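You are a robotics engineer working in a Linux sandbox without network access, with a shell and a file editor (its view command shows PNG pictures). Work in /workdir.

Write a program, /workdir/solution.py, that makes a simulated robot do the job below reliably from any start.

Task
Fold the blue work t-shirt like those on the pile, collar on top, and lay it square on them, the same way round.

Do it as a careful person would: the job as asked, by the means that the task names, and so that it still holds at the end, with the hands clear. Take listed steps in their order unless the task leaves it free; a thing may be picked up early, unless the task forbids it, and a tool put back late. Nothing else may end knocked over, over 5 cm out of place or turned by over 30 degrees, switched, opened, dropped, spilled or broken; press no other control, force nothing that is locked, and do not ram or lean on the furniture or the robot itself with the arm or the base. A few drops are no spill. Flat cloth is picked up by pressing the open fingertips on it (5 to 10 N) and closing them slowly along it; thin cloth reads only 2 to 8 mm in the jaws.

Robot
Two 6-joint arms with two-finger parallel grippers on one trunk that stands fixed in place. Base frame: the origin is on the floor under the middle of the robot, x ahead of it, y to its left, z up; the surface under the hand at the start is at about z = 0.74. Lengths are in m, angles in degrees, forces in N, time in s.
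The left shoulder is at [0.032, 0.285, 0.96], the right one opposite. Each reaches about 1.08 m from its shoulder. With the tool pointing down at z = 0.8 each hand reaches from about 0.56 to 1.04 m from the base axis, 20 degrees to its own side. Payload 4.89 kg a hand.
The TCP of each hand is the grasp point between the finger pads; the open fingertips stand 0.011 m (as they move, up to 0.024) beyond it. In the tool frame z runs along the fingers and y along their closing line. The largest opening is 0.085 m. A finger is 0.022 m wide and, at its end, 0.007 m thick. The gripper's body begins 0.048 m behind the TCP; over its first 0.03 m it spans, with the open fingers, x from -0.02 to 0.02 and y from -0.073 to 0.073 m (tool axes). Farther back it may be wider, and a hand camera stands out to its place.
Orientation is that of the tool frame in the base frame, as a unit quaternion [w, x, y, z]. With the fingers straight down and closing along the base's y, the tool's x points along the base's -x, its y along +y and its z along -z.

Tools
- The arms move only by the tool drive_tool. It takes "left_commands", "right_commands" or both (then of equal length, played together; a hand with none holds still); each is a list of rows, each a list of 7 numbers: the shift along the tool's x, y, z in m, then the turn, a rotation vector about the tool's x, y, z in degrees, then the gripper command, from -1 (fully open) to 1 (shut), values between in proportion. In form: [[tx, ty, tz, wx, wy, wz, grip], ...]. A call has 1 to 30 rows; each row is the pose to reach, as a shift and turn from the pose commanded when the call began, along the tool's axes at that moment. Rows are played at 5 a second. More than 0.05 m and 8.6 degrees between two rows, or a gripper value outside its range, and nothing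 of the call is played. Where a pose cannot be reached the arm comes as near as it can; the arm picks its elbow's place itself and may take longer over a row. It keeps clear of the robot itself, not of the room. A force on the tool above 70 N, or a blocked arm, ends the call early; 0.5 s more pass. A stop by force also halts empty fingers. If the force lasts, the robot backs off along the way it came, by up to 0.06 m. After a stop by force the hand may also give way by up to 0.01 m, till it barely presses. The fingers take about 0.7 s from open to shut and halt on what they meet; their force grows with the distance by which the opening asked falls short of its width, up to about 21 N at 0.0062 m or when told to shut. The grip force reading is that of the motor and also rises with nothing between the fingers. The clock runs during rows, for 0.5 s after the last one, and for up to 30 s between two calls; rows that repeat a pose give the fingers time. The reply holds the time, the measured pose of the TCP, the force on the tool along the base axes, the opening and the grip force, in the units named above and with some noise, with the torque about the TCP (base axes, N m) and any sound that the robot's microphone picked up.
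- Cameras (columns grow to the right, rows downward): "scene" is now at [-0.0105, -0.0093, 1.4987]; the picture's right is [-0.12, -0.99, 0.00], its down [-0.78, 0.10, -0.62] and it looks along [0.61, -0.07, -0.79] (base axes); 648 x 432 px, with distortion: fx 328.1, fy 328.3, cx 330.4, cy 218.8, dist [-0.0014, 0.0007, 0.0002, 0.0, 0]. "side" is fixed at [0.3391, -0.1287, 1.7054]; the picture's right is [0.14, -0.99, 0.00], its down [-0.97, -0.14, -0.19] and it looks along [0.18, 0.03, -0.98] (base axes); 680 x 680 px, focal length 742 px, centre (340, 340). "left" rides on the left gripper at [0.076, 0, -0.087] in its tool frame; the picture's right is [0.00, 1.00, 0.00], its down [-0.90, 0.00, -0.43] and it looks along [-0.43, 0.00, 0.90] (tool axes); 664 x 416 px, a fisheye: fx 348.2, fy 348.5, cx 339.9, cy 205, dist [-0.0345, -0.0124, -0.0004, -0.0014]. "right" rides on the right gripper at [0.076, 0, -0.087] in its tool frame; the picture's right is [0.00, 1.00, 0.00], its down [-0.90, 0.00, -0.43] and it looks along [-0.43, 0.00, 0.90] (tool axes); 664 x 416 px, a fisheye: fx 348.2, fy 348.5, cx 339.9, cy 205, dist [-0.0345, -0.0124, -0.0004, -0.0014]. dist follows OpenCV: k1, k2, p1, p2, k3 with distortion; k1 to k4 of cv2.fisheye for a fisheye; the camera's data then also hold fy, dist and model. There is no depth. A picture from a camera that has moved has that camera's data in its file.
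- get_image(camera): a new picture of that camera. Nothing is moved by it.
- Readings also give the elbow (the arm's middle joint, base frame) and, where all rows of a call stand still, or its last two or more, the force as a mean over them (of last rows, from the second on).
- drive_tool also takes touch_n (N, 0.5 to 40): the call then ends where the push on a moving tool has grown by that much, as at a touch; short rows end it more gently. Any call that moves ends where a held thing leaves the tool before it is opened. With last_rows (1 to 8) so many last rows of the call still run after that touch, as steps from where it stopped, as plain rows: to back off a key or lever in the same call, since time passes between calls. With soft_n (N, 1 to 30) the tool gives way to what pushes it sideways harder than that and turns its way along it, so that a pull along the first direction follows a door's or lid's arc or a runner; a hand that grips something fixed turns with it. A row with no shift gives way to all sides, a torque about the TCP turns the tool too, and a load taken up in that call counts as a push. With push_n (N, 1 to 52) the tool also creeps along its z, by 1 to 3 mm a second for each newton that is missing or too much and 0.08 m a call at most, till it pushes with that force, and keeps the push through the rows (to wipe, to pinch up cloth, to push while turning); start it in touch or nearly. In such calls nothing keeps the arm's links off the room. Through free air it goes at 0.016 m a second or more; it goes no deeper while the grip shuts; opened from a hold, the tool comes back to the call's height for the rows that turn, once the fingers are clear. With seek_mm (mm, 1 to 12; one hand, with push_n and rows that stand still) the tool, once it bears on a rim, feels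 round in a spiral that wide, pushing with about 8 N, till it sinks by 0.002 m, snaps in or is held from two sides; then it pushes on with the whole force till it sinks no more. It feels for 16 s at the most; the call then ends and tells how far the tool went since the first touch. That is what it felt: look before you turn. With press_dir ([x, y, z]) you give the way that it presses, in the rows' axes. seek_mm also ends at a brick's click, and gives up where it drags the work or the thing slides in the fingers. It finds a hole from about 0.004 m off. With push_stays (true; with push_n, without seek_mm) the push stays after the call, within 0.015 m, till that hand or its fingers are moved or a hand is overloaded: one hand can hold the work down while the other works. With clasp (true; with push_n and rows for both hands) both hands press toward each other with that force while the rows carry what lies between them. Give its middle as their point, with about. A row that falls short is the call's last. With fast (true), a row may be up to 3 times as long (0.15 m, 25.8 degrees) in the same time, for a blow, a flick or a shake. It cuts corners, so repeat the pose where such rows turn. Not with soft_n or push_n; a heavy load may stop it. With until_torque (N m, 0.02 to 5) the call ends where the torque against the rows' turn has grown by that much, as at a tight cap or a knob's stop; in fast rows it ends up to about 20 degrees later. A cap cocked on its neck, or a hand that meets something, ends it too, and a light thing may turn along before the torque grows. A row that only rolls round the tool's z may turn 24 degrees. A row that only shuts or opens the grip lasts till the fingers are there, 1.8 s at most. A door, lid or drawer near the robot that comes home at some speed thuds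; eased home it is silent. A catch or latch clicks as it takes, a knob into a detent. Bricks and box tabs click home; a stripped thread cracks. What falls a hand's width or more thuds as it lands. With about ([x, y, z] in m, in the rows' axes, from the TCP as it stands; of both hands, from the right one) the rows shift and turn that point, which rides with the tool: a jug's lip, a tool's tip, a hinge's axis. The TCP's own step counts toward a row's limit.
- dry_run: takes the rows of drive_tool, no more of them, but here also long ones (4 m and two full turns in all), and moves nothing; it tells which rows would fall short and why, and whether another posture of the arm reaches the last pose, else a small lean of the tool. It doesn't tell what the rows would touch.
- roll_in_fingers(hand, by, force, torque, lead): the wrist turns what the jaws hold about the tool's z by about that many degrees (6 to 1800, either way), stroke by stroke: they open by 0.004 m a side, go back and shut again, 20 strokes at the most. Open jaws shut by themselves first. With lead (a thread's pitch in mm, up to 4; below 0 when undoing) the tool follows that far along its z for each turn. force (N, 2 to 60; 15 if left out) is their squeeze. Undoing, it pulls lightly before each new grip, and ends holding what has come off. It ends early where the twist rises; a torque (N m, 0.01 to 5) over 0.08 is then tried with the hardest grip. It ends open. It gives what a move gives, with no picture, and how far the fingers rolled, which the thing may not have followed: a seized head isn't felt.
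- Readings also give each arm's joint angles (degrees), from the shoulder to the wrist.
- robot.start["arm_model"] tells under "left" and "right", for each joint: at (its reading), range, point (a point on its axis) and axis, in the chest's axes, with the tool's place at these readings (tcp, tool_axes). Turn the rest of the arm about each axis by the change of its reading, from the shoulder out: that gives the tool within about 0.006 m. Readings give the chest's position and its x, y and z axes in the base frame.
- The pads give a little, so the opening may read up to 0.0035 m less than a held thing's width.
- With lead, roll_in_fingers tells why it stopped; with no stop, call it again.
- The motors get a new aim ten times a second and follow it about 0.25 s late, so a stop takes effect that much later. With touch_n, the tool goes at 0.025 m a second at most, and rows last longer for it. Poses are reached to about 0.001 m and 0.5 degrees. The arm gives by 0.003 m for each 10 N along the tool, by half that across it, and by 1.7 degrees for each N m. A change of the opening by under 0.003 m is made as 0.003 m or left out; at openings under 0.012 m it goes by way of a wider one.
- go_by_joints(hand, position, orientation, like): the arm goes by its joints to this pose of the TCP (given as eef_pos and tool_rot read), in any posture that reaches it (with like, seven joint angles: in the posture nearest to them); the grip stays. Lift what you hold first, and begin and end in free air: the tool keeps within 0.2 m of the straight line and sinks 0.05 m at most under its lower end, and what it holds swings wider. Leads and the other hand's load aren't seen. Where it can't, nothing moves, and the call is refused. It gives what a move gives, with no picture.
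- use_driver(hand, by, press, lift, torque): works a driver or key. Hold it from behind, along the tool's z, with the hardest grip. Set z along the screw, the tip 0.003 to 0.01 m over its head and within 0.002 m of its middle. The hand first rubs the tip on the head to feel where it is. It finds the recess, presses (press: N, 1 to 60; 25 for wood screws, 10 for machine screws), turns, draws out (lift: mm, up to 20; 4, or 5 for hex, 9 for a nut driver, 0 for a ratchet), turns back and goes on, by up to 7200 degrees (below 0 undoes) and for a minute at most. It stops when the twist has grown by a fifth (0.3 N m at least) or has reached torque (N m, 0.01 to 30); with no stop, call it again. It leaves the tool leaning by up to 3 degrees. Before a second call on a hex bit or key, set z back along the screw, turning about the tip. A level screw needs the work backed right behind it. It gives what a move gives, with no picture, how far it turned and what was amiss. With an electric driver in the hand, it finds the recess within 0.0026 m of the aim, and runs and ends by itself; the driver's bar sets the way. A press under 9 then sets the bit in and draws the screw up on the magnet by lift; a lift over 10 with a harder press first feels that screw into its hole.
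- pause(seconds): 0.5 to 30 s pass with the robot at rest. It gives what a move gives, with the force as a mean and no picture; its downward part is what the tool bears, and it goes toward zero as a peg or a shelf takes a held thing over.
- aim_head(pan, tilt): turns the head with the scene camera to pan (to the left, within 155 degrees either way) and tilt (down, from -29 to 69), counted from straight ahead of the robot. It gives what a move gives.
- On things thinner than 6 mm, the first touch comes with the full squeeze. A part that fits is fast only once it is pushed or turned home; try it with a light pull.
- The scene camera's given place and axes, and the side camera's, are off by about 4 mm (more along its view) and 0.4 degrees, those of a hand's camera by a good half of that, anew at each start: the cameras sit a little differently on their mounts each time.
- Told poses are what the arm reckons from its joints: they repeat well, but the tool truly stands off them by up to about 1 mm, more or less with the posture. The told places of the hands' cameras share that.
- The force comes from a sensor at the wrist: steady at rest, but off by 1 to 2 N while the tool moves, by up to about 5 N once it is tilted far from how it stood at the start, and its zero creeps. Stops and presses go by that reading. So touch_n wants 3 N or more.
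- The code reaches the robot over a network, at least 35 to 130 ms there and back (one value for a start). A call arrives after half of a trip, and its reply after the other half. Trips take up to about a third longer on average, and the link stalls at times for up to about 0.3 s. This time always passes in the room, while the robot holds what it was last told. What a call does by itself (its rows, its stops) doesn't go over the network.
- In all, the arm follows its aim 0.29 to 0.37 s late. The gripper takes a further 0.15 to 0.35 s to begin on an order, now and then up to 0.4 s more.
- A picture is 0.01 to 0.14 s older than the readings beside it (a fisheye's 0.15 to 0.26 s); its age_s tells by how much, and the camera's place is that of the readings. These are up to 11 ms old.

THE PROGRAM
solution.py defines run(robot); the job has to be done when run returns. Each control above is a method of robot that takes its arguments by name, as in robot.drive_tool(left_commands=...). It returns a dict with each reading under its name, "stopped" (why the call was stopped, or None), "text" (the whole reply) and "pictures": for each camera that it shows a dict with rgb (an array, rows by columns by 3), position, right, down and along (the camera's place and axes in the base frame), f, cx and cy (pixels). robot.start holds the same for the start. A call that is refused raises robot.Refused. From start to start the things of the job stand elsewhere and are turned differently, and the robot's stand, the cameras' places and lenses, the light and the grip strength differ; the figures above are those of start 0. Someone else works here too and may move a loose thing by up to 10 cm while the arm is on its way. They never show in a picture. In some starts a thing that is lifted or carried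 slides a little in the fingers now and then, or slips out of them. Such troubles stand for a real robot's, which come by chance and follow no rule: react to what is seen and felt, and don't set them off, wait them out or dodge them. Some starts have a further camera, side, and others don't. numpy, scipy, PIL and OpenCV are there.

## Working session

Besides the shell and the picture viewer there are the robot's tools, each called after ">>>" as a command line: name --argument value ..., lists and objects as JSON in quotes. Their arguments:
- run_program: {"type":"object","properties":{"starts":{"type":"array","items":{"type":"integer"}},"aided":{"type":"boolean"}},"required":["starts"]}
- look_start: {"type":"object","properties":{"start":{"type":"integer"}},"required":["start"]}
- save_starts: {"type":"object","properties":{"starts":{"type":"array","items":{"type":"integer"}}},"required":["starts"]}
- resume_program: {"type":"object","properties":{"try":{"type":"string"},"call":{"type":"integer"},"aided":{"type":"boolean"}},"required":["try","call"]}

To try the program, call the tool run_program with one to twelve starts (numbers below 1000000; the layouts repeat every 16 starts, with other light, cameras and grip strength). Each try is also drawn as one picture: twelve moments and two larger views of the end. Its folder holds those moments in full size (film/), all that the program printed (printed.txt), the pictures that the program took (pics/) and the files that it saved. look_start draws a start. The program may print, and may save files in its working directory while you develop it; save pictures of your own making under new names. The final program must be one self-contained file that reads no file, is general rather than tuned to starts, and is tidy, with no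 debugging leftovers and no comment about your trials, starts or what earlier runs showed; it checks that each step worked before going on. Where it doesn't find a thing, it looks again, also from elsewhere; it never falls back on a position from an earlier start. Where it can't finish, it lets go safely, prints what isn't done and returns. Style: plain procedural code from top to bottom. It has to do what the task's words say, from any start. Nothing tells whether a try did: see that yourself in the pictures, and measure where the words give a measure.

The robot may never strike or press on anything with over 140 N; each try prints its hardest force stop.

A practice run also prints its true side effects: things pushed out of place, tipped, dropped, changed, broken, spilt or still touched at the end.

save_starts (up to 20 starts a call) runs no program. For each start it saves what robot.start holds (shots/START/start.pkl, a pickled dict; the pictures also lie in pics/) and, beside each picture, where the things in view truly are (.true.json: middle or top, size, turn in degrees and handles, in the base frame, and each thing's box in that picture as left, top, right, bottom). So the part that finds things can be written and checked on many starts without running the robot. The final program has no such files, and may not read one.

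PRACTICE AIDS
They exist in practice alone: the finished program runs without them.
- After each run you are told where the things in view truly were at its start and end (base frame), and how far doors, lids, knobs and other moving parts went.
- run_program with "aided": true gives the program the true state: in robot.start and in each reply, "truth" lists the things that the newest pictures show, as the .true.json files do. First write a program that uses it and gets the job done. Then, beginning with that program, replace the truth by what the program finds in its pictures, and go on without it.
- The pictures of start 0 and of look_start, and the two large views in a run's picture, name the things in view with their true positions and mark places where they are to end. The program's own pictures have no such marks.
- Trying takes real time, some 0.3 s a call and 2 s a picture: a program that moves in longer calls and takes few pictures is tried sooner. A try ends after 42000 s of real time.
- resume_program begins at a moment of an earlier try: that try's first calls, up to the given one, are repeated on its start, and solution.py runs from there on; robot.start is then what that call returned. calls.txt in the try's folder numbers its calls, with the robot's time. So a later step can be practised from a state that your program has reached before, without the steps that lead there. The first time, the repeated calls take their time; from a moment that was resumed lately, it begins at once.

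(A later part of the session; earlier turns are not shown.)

View /workdir/v/m0.png

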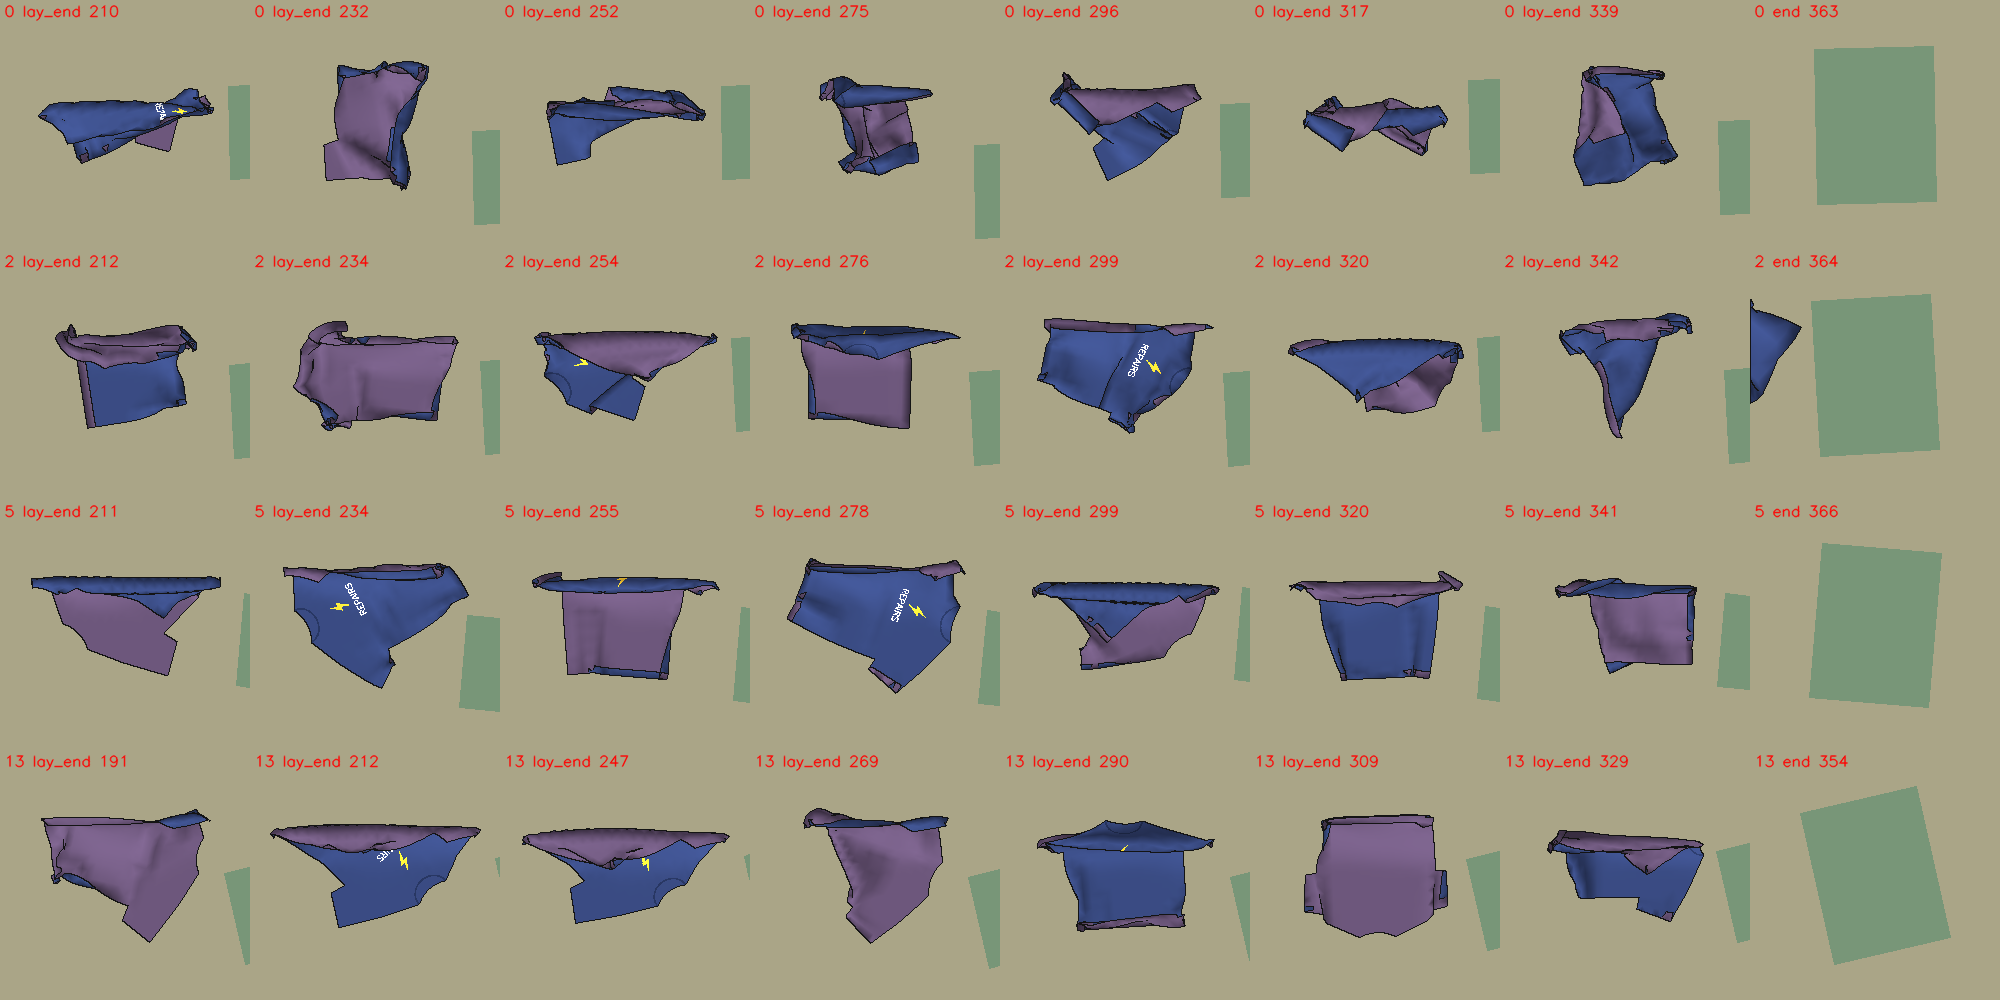

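>>> run_program --starts '[0,2,5,13]' --aided true

```text
start 0: the program ran to its end; ended at 406 s after 238 calls; force stops 0; side effects: none; picture: runs/021_start0/film.png
truly, at the start (base frame, m): blue work t-shirt middle [0.54, -0.075, 0.781], its own corners (two of the hem, then the upper outer ends) [[0.399, -0.052, 0.742], [0.538, -0.056, 0.741], [0.467, -0.164, 0.743], [0.46, -0.007, 0.741]], the middle of its top edge [0.68, -0.062, 0.749], 13% lying open; folded blue work t-shirt middle [0.542, -0.512, 0.769], turned -89.0 degrees; folded blue work t-shirt middle [0.559, -0.508, 0.749], turned -92.0 degrees
truly, at the end (base frame, m): blue work t-shirt middle [0.557, -0.515, 0.79], its own corners (two of the hem, then the upper outer ends) [[0.644, -0.457, 0.785], [0.637, -0.592, 0.789], [0.61, -0.506, 0.784], [0.639, -0.564, 0.793]], the middle of its top edge [0.718, -0.531, 0.797], 30% lying open; folded blue work t-shirt middle [0.542, -0.512, 0.769], turned -89.0 degrees; folded blue work t-shirt middle [0.559, -0.508, 0.749], turned -92.0 degrees
Trouble: the shirt does not lie square on the pile
Not done: the shirt does not lie neatly folded on the pile.

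start 2: the program ran to its end; ended at 387 s after 235 calls; force stops 0; side effects: none; picture: runs/021_start2/film.png
truly, at the start (base frame, m): blue work t-shirt middle [0.553, 0.116, 0.781], its own corners (two of the hem, then the upper outer ends) [[0.413, 0.092, 0.742], [0.545, 0.132, 0.741], [0.512, 0.008, 0.743], [0.456, 0.154, 0.741]], the middle of its top edge [0.682, 0.172, 0.749], 13% lying open; folded blue work t-shirt middle [0.532, -0.461, 0.769], turned -87.0 degrees; folded blue work t-shirt middle [0.548, -0.454, 0.749], turned -90.0 degrees
truly, at the end (base frame, m): blue work t-shirt middle [0.508, -0.461, 0.793], its own corners (two of the hem, then the upper outer ends) [[0.648, -0.416, 0.782], [0.597, -0.55, 0.791], [0.546, -0.408, 0.789], [0.578, -0.516, 0.798]], the middle of its top edge [0.637, -0.473, 0.801], 26% lying open; folded blue work t-shirt middle [0.532, -0.461, 0.769], turned -87.0 degrees; folded blue work t-shirt middle [0.548, -0.454, 0.749], turned -90.0 degrees
The shirt lies folded on the pile.

start 5: the program ran to its end; ended at 226 s after 144 calls; force stops 0; side effects: none; picture: runs/021_start5/film.png
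truly, at the start (base frame, m): blue work t-shirt middle [0.486, 0.077, 0.781], its own corners (two of the hem, then the upper outer ends) [[0.345, 0.098, 0.742], [0.483, 0.095, 0.741], [0.414, -0.013, 0.743], [0.405, 0.144, 0.741]], the middle of its top edge [0.626, 0.091, 0.749], 13% lying open; folded blue work t-shirt middle [0.538, -0.479, 0.769], turned -95.0 degrees; folded blue work t-shirt middle [0.554, -0.482, 0.749], turned -98.0 degrees
truly, at the end (base frame, m): blue work t-shirt middle [0.495, -0.453, 0.797], its own corners (two of the hem, then the upper outer ends) [[0.64, -0.451, 0.781], [0.436, -0.362, 0.812], [0.507, -0.539, 0.78], [0.538, -0.503, 0.795]], the middle of its top edge [0.69, -0.499, 0.781], 27% lying open; folded blue work t-shirt middle [0.538, -0.483, 0.769], turned -98.0 degrees; folded blue work t-shirt middle [0.554, -0.482, 0.749], turned -98.0 degrees
The shirt lies folded on the pile.

start 13: the program ran to its end; ended at 365 s after 203 calls; force stops 0; side effects: none; picture: runs/021_start13/film.png
truly, at the start (base frame, m): blue work t-shirt middle [0.548, -0.001, 0.781], its own corners (two of the hem, then the upper outer ends) [[0.407, 0.019, 0.742], [0.545, 0.017, 0.741], [0.477, -0.092, 0.743], [0.466, 0.065, 0.741]], the middle of its top edge [0.688, 0.015, 0.749], 13% lying open; folded blue work t-shirt middle [0.592, -0.432, 0.769], turned -77.0 degrees
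truly, at the end (base frame, m): blue work t-shirt middle [0.704, 0.071, 0.789], its own corners (two of the hem, then the upper outer ends) [[0.729, 0.044, 0.741], [0.691, 0.06, 0.741], [0.677, 0.148, 0.762], [0.665, 0.096, 0.741]], the middle of its top edge [0.668, 0.132, 0.82], 10% lying open; folded blue work t-shirt middle [0.592, -0.432, 0.769], turned -77.0 degrees; folded blue work t-shirt middle [0.604, -0.42, 0.749], turned -79.0 degrees
Trouble: the shirt could not be opened up
Not done: the shirt does not lie neatly folded on the pile.
```

```bash
cd /workdir; for s in 0 2 5 13; do echo == $s; grep -E "^(hem\?|no shoulder|side |TROUBLE|no grasp|far|strip|halves|near fold|packet|stack|last grip|hem p|sweep|pile|travel|   >>)" runs/021_start$s/log.txt | cut -c1-220 | head -70; done
```

```text
== 0
pile [0.545, -0.516, 0.0] bench {'front': 0.262, 'back': 1.051, 'left': 0.736, 'right': -0.98}
   >> stopped in row 3 (right hand): the force on the tool changed by as much as was asked; the commanded pose now lies on the row's line, as far along as the tool got
   >> stopped in row 3 (left hand): the force on the tool changed by as much as was asked; the commanded pose now lies on the row's line, as far along as the tool got
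hem? 0.456 0.003 0.021 [-0.157, -0.988] right False
   >> stopped in row 2 (right hand): the force on the tool changed by as much as was asked; the commanded pose now lies on the row's line, as far along as the tool got
   >> stopped in row 2 (right hand): the force on the tool changed by as much as was asked; the commanded pose now lies on the row's line, as far along as the tool got
far [0.138, 0.136, 0.135, 0.132, 0.132, 0.132, 0.098, 0.091]
side [0.81, 0.412, -86.609] guess [0.782, 0.412, -90.0] faults [0.12, -0.182, 0.12, 0.339, 2.0] face True 0.003
   >> stopped in row 5 (right hand): the held thing left the tool; the commanded pose is now the measured one
   >> stopped in row 3 (left hand): the force on the tool changed by as much as was asked; the commanded pose now lies on the row's line, as far along as the tool got
   >> stopped in row 4 (right hand): the force on the tool changed by as much as was asked; the commanded pose now lies on the row's line, as far along as the tool got
   >> stopped in row 3 (right hand): the force on the tool changed by as much as was asked; the commanded pose now lies on the row's line, as far along as the tool got
hem? 0.394 0.002 0.026 [-0.204, -0.979] right False
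   >> stopped in row 2 (right hand): the force on the tool changed by as much as was asked; the commanded pose now lies on the row's line, as far along as the tool got
   >> stopped in row 2 (right hand): the force on the tool changed by as much as was asked; the commanded pose now lies on the row's line, as far along as the tool got
far [0.188, 0.183, 0.179, 0.17, 0.162, 0.156, 0.057]
side [0.747, 0.383, -76.981] guess [0.782, 0.412, -90.0] faults [0.0, -2.038, 1.043, 1.302, 2.0] face False 0.001
   >> stopped in row 3 (left hand): the force on the tool changed by as much as was asked; the commanded pose now lies on the row's line, as far along as the tool got
far [0.159, 0.157, 0.156, 0.156, 0.155, 0.156, 0.157, 0.157, 0.158]
side [0.792, 0.401, -90.187] guess [0.782, 0.412, -90.0] faults [0.0, -0.358, 0.617, -0.019, 0.64] face True 0.002
   >> stopped in row 2 (left hand): the force on the tool changed by as much as was asked; the commanded pose now lies on the row's line, as far along as the tool got
far [0.145, 0.147, 0.149, 0.151, 0.149, 0.149, 0.145, 0.143, 0.142]
side [0.805, 0.412, -89.285] guess [0.782, 0.412, -90.0] faults [0.0, -0.099, 0.872, 0.072, 0.32] face False 0.002
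far fold [0.782, 0.071] -91.715 fit [0.606, 0.409, -89.285] flap 0.184 0.072
near fold [0.481, 0.067] -90.144 short -0.007 0.004
sweep 0.04 left [-0.49  0.02 -0.87] [-0.49  0.02 -0.87] right [-0.5   0.01 -0.87] [-0.5   0.01 -0.87]
strip side 1 [(0.07, 0.122), (0.12, 0.13), (0.16, 0.133), (0.21, 0.131), (0.25, 0.128), (0.5, 0.127), (0.54, 0.128), (0.58, 0.13), (0.62, 0.13)]
strip side -1 [(0.07, -0.161), (0.12, -0.16), (0.16, -0.159), (0.21, -0.158), (0.25, -0.158), (0.3, -0.157), (0.54, -0.153), (0.58, -0.151), (0.62, -0.149)]
strip [0.638, 0.398, -91.155] length 0.68 width 0.285
halves [0.137, 0.139, 0.143, 0.145, 0.148]
hem plan far right {'left': [0, 0, 19, 43, 19, 19, 19, 19, 19, 19, 19], 'right': [19, 19, 19, 19, 19, 19, 22, 22, 22, 22, 22]}
hem pull 0.298
sweep 0.04 left [-0.01 -0.35 -0.94] [-0.01 -0.35 -0.94] right [-0.17 -0.34 -0.92] [-0.17 -0.17 -0.97]
packet [0.631, 0.115, -90.993] [0.632, 0.1, -91.155] length 0.38 width 0.296
pile seen [0.544, -0.516, 0.651] 0.266 [([0.542, -0.512, 0.769], 1.0), ([0.559, -0.508, 0.749], -2.0)]
pile goal [0.544, -0.516, 0.651]
last grip [0.629, -0.005] 0.232 0.259 deep 0.099
sweep 0.1 left [-0.15 -0.5  -0.85] [ 0.43 -0.49 -0.75] right [-0.18  0.   -0.98] [-0.18  0.   -0.98]
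stack [-0.152, -0.188] [0.16, 0.196] print 958 1021 [0.008, 0.008] [-0.002, -0.076]
TROUBLE the shirt does not lie square on the pile
== 2
pile [0.53, -0.462, 1.909] bench {'front': 0.256, 'back': 1.036, 'left': 0.841, 'right': -0.869}
   >> stopped in row 3 (left hand): the force on the tool changed by as much as was asked; the commanded pose now lies on the row's line, as far along as the tool got
   >> stopped in row 3 (left hand): the force on the tool changed by as much as was asked; the commanded pose now lies on the row's line, as far along as the tool got
hem? 0.431 0.004 0.047 [-0.144, -0.99] right False
   >> stopped in row 2 (right hand): the force on the tool changed by as much as was asked; the commanded pose now lies on the row's line, as far along as the tool got
   >> stopped in row 2 (right hand): the force on the tool changed by as much as was asked; the commanded pose now lies on the row's line, as far along as the tool got
far [0.144, 0.142, 0.141, 0.14, 0.139, 0.134, 0.105, 0.064]
side [0.792, 0.458, -84.715] guess [0.772, 0.472, -90.0] faults [0.381, -3.66, 0.447, 0.528, 2.0] face True 0.003
   >> stopped in row 4 (left hand): the force on the tool changed by as much as was asked; the commanded pose now lies on the row's line, as far along as the tool got
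   >> stopped in row 3 (left hand): the force on the tool changed by as much as was asked; the commanded pose now lies on the row's line, as far along as the tool got
   >> stopped in row 2 (right hand): the force on the tool changed by as much as was asked; the commanded pose now lies on the row's line, as far along as the tool got
hem? 0.466 0.002 0.014 [-0.026, -1.0] right False
   >> stopped in row 2 (left hand): the force on the tool changed by as much as was asked; the commanded pose now lies on the row's line, as far along as the tool got
   >> stopped in row 3 (right hand): the force on the tool changed by as much as was asked; the commanded pose now lies on the row's line, as far along as the tool got
far [0.146, 0.145, 0.141, 0.135, 0.132, 0.128, 0.082, 0.08]
side [0.788, 0.457, -82.392] guess [0.772, 0.472, -90.0] faults [0.0, -0.234, 0.308, 0.761, 2.0] face False 0.002
   >> stopped in row 2 (left hand): the force on the tool changed by as much as was asked; the commanded pose now lies on the row's line, as far along as the tool got
far [0.15, 0.146, 0.147, 0.145, 0.145, 0.145, 0.132, 0.136, 0.137]
side [0.792, 0.46, -88.212] guess [0.782, 0.472, -90.0] faults [0.0, 0.195, 0.511, 0.179, 0.48] face True 0.002
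   >> stopped in row 2 (left hand): the force on the tool changed by as much as was asked; the commanded pose now lies on the row's line, as far along as the tool got
far [0.147, 0.149, 0.149, 0.146, 0.146, 0.145, 0.13, 0.135]
side [0.807, 0.475, -89.414] guess [0.782, 0.472, -90.0] faults [0.0, 0.095, 0.508, 0.059, 0.56] face False 0.002
far fold [0.767, 0.135] -92.918 fit [0.607, 0.473, -89.414] flap 0.204 0.063
near fold [0.467, 0.132] -92.99 short 0.004 -0.013
sweep 0.04 left [-0.5   0.02 -0.87] [-0.5   0.02 -0.87] right [-0.51  0.03 -0.86] [-0.51  0.03 -0.86]
strip side 1 [(0.07, 0.125), (0.12, 0.132), (0.16, 0.135), (0.21, 0.136), (0.25, 0.134), (0.3, 0.136), (0.53, 0.135), (0.57, 0.135), (0.6, 0.137)]
strip side -1 [(0.07, -0.152), (0.12, -0.154), (0.16, -0.153), (0.21, -0.15), (0.25, -0.15), (0.3, -0.152), (0.54, -0.14), (0.58, -0.137), (0.62, -0.133)]
strip [0.633, 0.464, -91.7] length 0.682 width 0.281
halves [0.131, 0.136, 0.141, 0.144, 0.145]
hem plan far right {'left': [0, 0, 0, 19, 39, 19, 19, 19, 19, 19, 19, 19], 'right': [19, 19, 19, 19, 19, 19, 22, 22, 22, 22, 22, 22]}
hem pull 0.346
sweep 0.04 left [-0.01 -0.34 -0.94] [-0.01 -0.34 -0.94] right [-0.18 -0.33 -0.93] [-0.17 -0.16 -0.97]
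packet [0.637, 0.133, -92.629] [0.622, 0.117, -91.7] length 0.386 width 0.284
pile seen [0.535, -0.463, 2.413] 0.265 [([0.532, -0.461, 0.769], 3.0), ([0.548, -0.454, 0.749], 0.0)]
pile goal [0.535, -0.463, 2.413]
last grip [0.631, 0.002] 0.231 0.254 deep 0.109
sweep 0.1 left [-0.01 -0.18 -0.98] [ 0.16 -0.34 -0.93] right [-0.18 -0.   -0.98] [-0.18 -0.   -0.98]
stack [-0.138, -0.19] [0.148, 0.162] print 941 986 [0.004, -0.062] [0.0, -0.078]
== 5
pile [0.539, -0.483, -6.34] bench {'front': 0.208, 'back': 0.994, 'left': 0.781, 'right': -0.926}
   >> stopped in row 3 (right hand): the force on the tool changed by as much as was asked; the commanded pose now lies on the row's line, as far along as the tool got
   >> stopped in row 3 (left hand): the force on the tool changed by as much as was asked; the commanded pose now lies on the row's line, as far along as the tool got
hem? 0.423 0.003 0.028 [-0.04, -0.999] right False
   >> stopped in row 3 (left hand): the force on the tool changed by as much as was asked; the commanded pose now lies on the row's line, as far along as the tool got
   >> stopped in row 3 (left hand): the force on the tool changed by as much as was asked; the commanded pose now lies on the row's line, as far along as the tool got
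far [0.137, 0.135, 0.13, 0.128, 0.126, 0.123, 0.088]
side [0.76, 0.463, -87.907] guess [0.73, 0.464, -90.0] faults [1.05, -0.525, 0.409, 0.209, 2.0] face True 0.004
   >> stopped in row 2 (right hand): the force on the tool changed by as much as was asked; the commanded pose now lies on the row's line, as far along as the tool got
far [0.15, 0.151, 0.147, 0.145, 0.144, 0.143, 0.142, 0.143]
side [0.782, 0.467, -88.831] guess [0.771, 0.464, -90.0] faults [0.013, 0.141, 0.503, 0.117, 0.4] face False 0.003
far fold [0.78, 0.127] -90.856 fit [0.604, 0.464, -88.831] flap 0.201 0.065
near fold [0.476, 0.121] -89.657 short -0.01 -0.006
sweep 0.04 left [-0.51  0.01 -0.86] [-0.51  0.01 -0.86] right [-0.5   0.01 -0.87] [-0.5   0.01 -0.87]
strip side 1 [(0.07, 0.121), (0.12, 0.127), (0.16, 0.128), (0.21, 0.127), (0.25, 0.127), (0.5, 0.129), (0.54, 0.13), (0.58, 0.131), (0.62, 0.131)]
strip side -1 [(0.07, -0.154), (0.12, -0.154), (0.16, -0.155), (0.21, -0.153), (0.25, -0.151), (0.3, -0.152), (0.54, -0.153), (0.58, -0.149), (0.62, -0.148)]
strip [0.632, 0.454, -90.286] length 0.678 width 0.28
halves [0.135, 0.139, 0.14, 0.142, 0.144]
hem plan far right {'left': [0, 0, 9, 19, 41, 19, 19, 19, 19, 19, 19, 19], 'right': [19, 19, 19, 19, 19, 19, 19, 22, 22, 22, 22, 22]}
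hem pull 0.345
sweep 0.04 left [ 0.   -0.34 -0.94] [ 0.   -0.34 -0.94] right [-0.18 -0.34 -0.92] [-0.18 -0.17 -0.97]
packet [0.64, 0.131, -90.939] [0.63, 0.109, -90.286] length 0.38 width 0.287
pile seen [0.54, -0.486, -7.333] 0.266 [([0.538, -0.483, 0.769], -8.0), ([0.554, -0.482, 0.749], -8.0)]
pile goal [0.54, -0.486, -7.333]
last grip [0.639, 0.009] 0.232 0.258 deep 0.101
sweep 0.1 left [ 0.3  -0.21 -0.93] [ 0.56 -0.4  -0.72] right [-0.18  0.03 -0.98] [-0.18  0.03 -0.98]
stack [-0.132, -0.198] [0.172, 0.154] print 883 1069 [0.006, -0.07] [-0.002, -0.076]
== 13
pile [0.585, -0.433, 12.339] bench {'front': 0.25, 'back': 1.03, 'right': -0.914, 'left': 0.799}
   >> stopped in row 3 (right hand): the held thing left the tool; the commanded pose is now the measured one
   >> stopped in row 2 (right hand): the force on the tool changed by as much as was asked; the commanded pose now lies on the row's line, as far along as the tool got
   >> stopped in row 5 (left hand): the force on the tool changed by as much as was asked; the commanded pose now lies on the row's line, as far along as the tool got
   >> stopped in row 2 (right hand): the force on the tool changed by as much as was asked; the commanded pose now lies on the row's line, as far along as the tool got
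hem? 0.425 0.009 0.083 [-0.084, -0.996] left False
   >> stopped in row 2 (right hand): the force on the tool changed by as much as was asked; the commanded pose now lies on the row's line, as far along as the tool got
   >> stopped in row 6 (left hand): the force on the tool changed by as much as was asked; the commanded pose now lies on the row's line, as far along as the tool got
   >> stopped in row 2 (left hand): the force on the tool changed by as much as was asked; the commanded pose now lies on the row's line, as far along as the tool got
hem? 0.476 0.017 0.103 [-0.021, -1.0] right False
   >> stopped in row 2 (right hand): the force on the tool changed by as much as was asked; the commanded pose now lies on the row's line, as far along as the tool got
   >> stopped in row 5 (right hand): the force on the tool changed by as much as was asked; the commanded pose now lies on the row's line, as far along as the tool got
   >> stopped in row 2 (right hand): the force on the tool changed by as much as was asked; the commanded pose now lies on the row's line, as far along as the tool got
hem? 0.442 0.015 0.088 [-0.161, -0.987] left False
   >> stopped in row 2 (left hand): the force on the tool changed by as much as was asked; the commanded pose now lies on the row's line, as far along as the tool got
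   >> stopped in row 4 (right hand): the force on the tool changed by as much as was asked; the commanded pose now lies on the row's line, as far along as the tool got
   >> stopped in row 2 (left hand): the force on the tool changed by as much as was asked; the commanded pose now lies on the row's line, as far along as the tool got
hem? 0.452 0.015 0.095 [-0.023, -1.0] right False
   >> stopped in row 2 (left hand): the force on the tool changed by as much as was asked; the commanded pose now lies on the row's line, as far along as the tool got
TROUBLE the shirt could not be opened up
```

View /workdir/runs/021_start0/film.png

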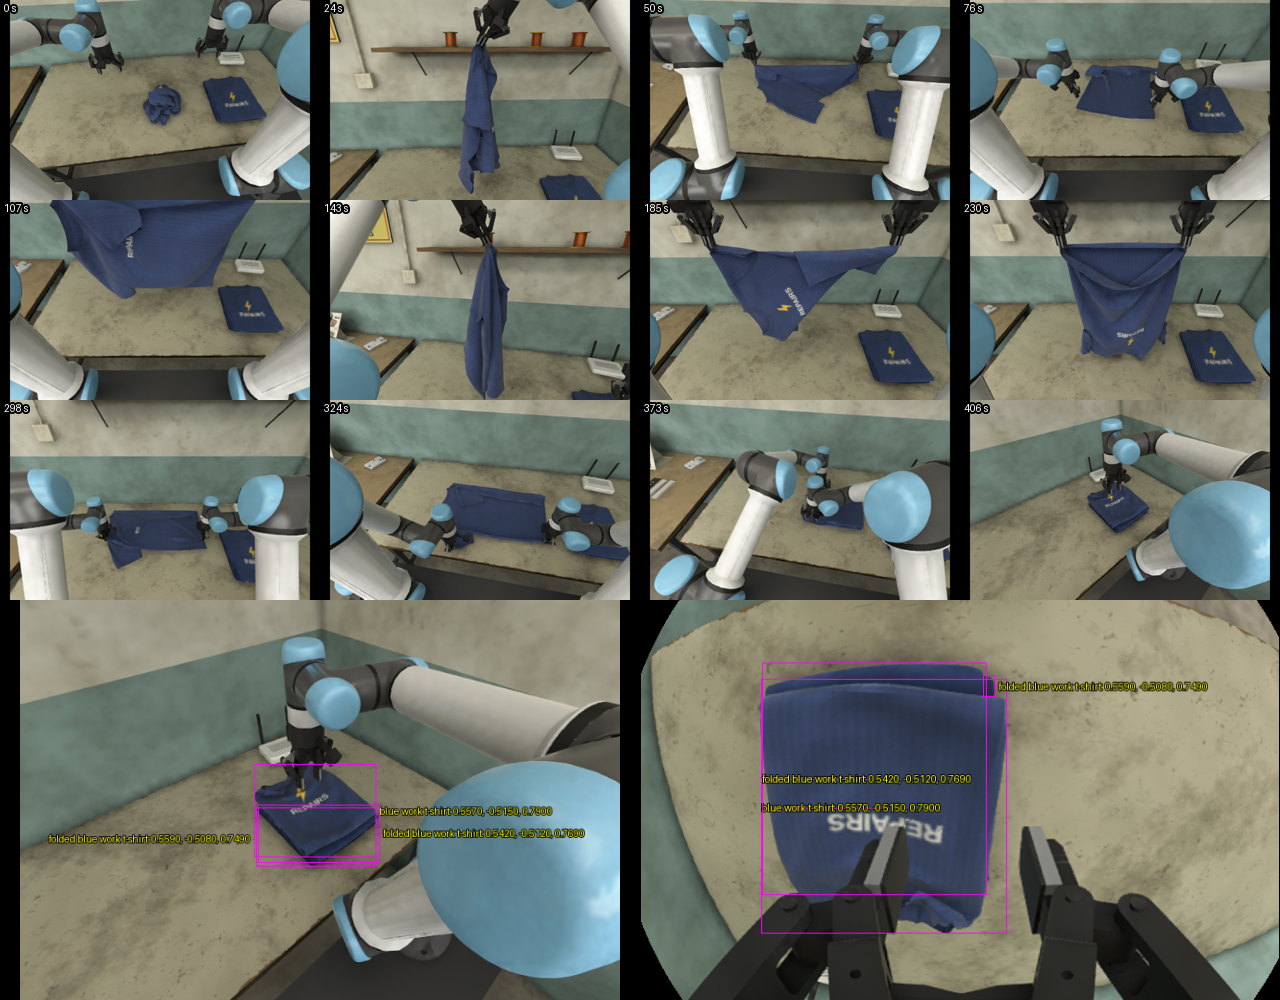

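```bash
cd /workdir; for s in 0 2 5; do ls runs/021_start$s | grep '^d' | tr '\n' ' '; echo; done; cat mont.py; python3 mont.py 3 640 $(for s in 0 2 5; do ls runs/021_start$s/d*_pile.png runs/021_start$s/d*head_end.png; done)
```

```text
d001_tip.png d002_hem.png d003_collar.png d004_rough.png d005_tip.png d006_tip.png d007_hem.png d008_collar.png d009_rough.png d010_front.png d011_flat.png d012_pulled.png d013_rolled.png d014_strip.png d015_left_hem.png d016_right_hem.png d017_packet.png d018_pile.png d019_left_pinched.png d020_right_pinched.png d021_head_over.png d022_side_over.png d023_left_down.png d024_right_down.png d025_left_free.png d026_right_free.png d027_pile.png d028_head_end.png d029_side_end.png 
d001_tip.png d002_hem.png d003_collar.png d004_rough.png d005_tip.png d006_tip.png d007_hem.png d008_collar.png d009_rough.png d010_front.png d011_flat.png d012_pulled.png d013_rolled.png d014_strip.png d015_left_hem.png d016_right_hem.png d017_packet.png d018_pile.png d019_left_pinched.png d020_right_pinched.png d021_head_over.png d022_side_over.png d023_left_down.png d024_right_down.png d025_left_free.png d026_right_free.png d027_pile.png d028_head_end.png d029_side_end.png 
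d001_tip.png d002_hem.png d003_collar.png d004_rough.png d005_flat.png d006_pulled.png d007_rolled.png d008_strip.png d009_left_hem.png d010_right_hem.png d011_packet.png d012_pile.png d013_left_pinched.png d014_right_pinched.png d015_head_over.png d016_side_over.png d017_left_down.png d018_right_down.png d019_left_free.png d020_right_free.png d021_pile.png d022_head_end.png d023_side_end.png 
import sys,glob,cv2,numpy as np,os
def mont(files,out,cols=3,w=640):
    ims=[]
    for f in files:
        im=cv2.imread(f); s=w/im.shape[1]; im=cv2.resize(im,None,fx=s,fy=s,interpolation=cv2.INTER_AREA if s<1 else cv2.INTER_CUBIC)
        cv2.putText(im,os.path.basename(f)[:-4],(5,18),0,0.6,(0,0,255),2); ims.append(im)
    rows=[]
    for a in range(0,len(ims),cols):
        r=ims[a:a+cols]; h=max(i.shape[0] for i in r)
        row=np.zeros((h,w*cols,3),'u1')
        for k,i in enumerate(r): row[:i.shape[0],k*w:k*w+i.shape[1]]=i[:,:w]
        rows.append(row)
    cv2.imwrite(out,np.vstack(rows))
if __name__=='__main__':
    cols=int(sys.argv[1]); w=int(sys.argv[2]); mont(sys.argv[3:],'v/m0.png',cols,w)
```

View /workdir/v/m0.png

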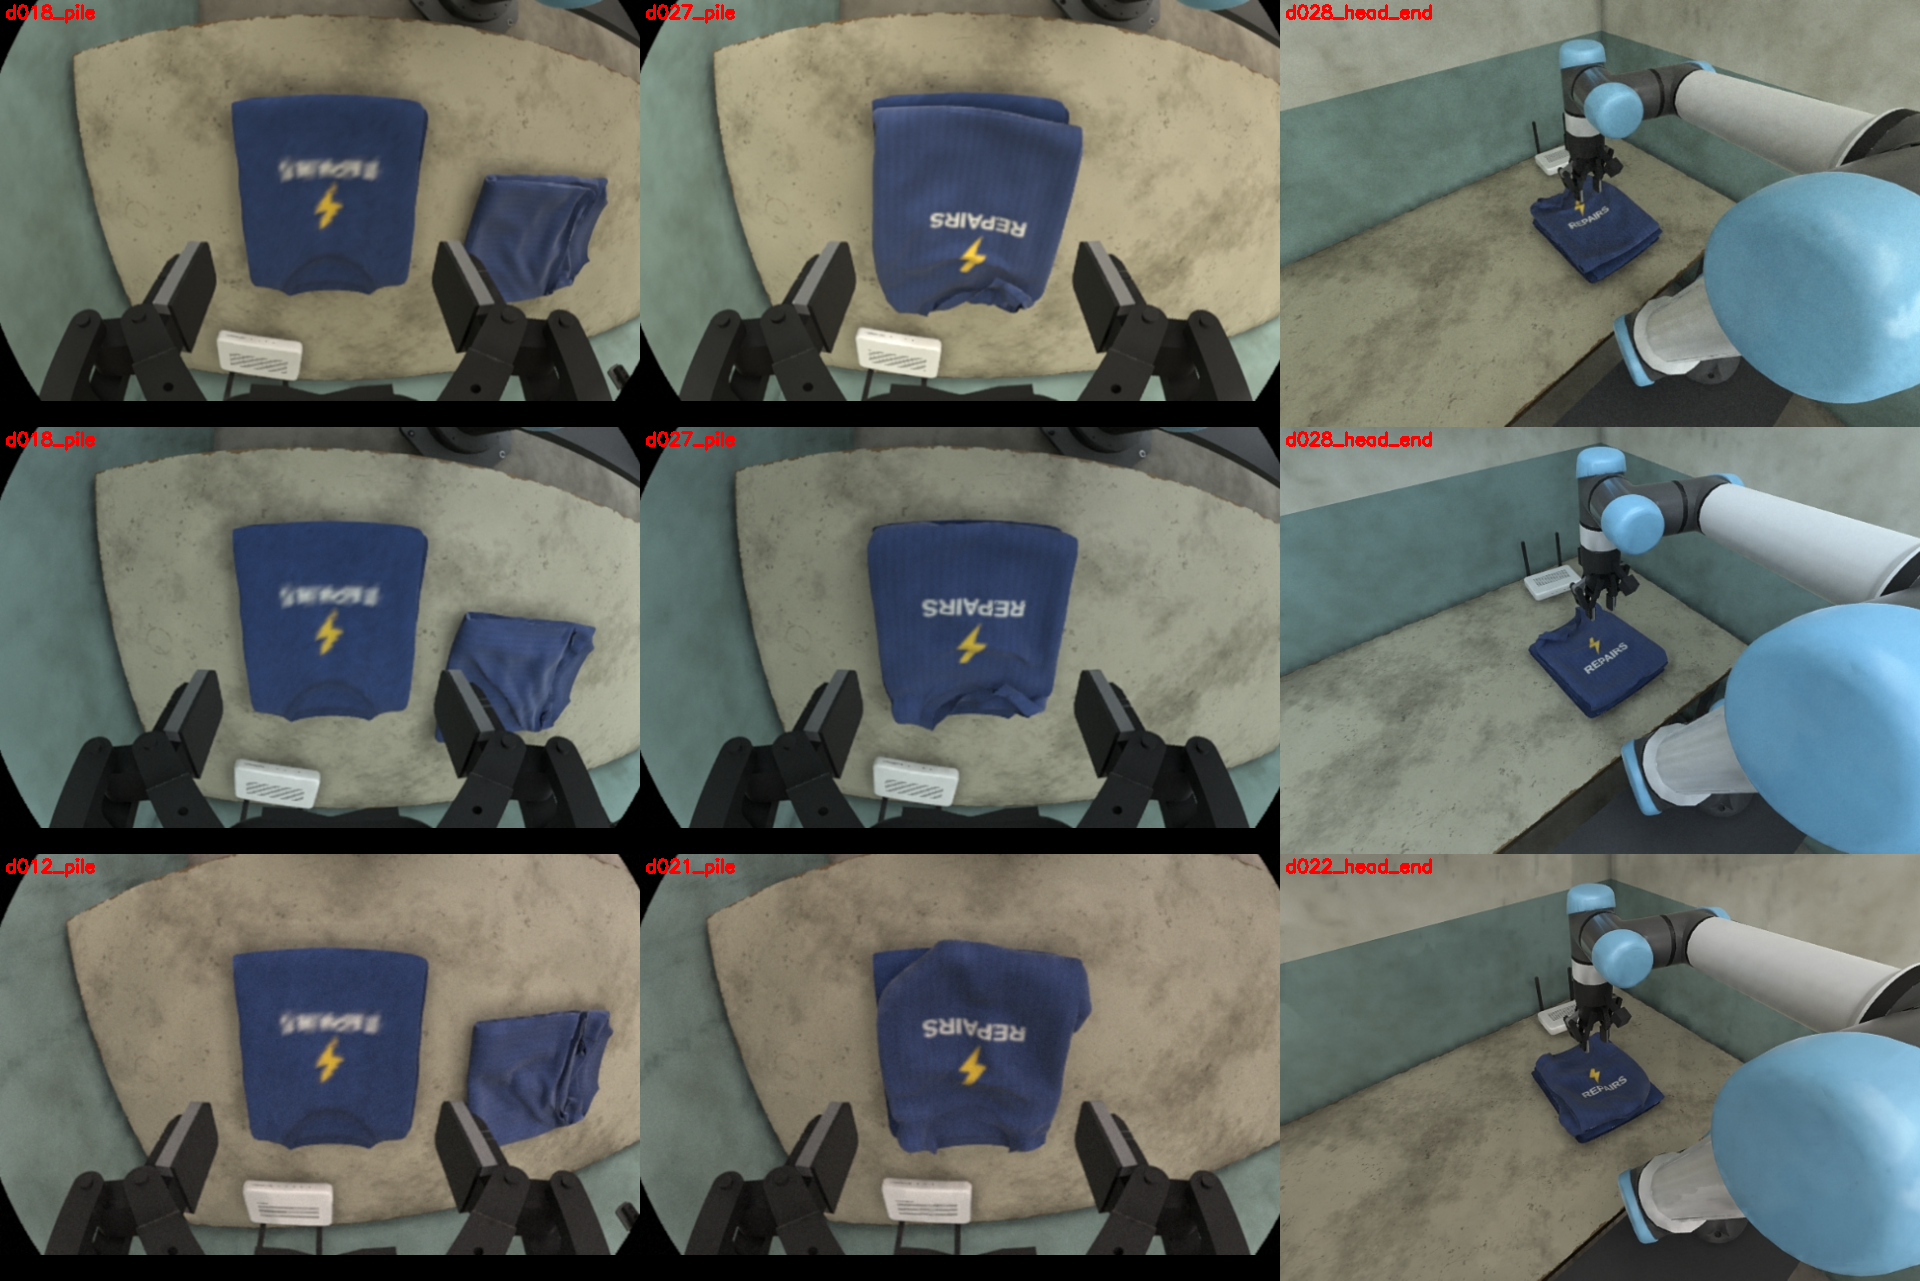

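```bash
cd /workdir; python3 mont.py 4 480 $(for s in 0 2 5; do r=runs/021_start$s; ls $r/d*pinched.png $r/d*head_over.png $r/d*side_over.png $r/d*down.png $r/d*free.png; done)
```

```text
(no output)
```

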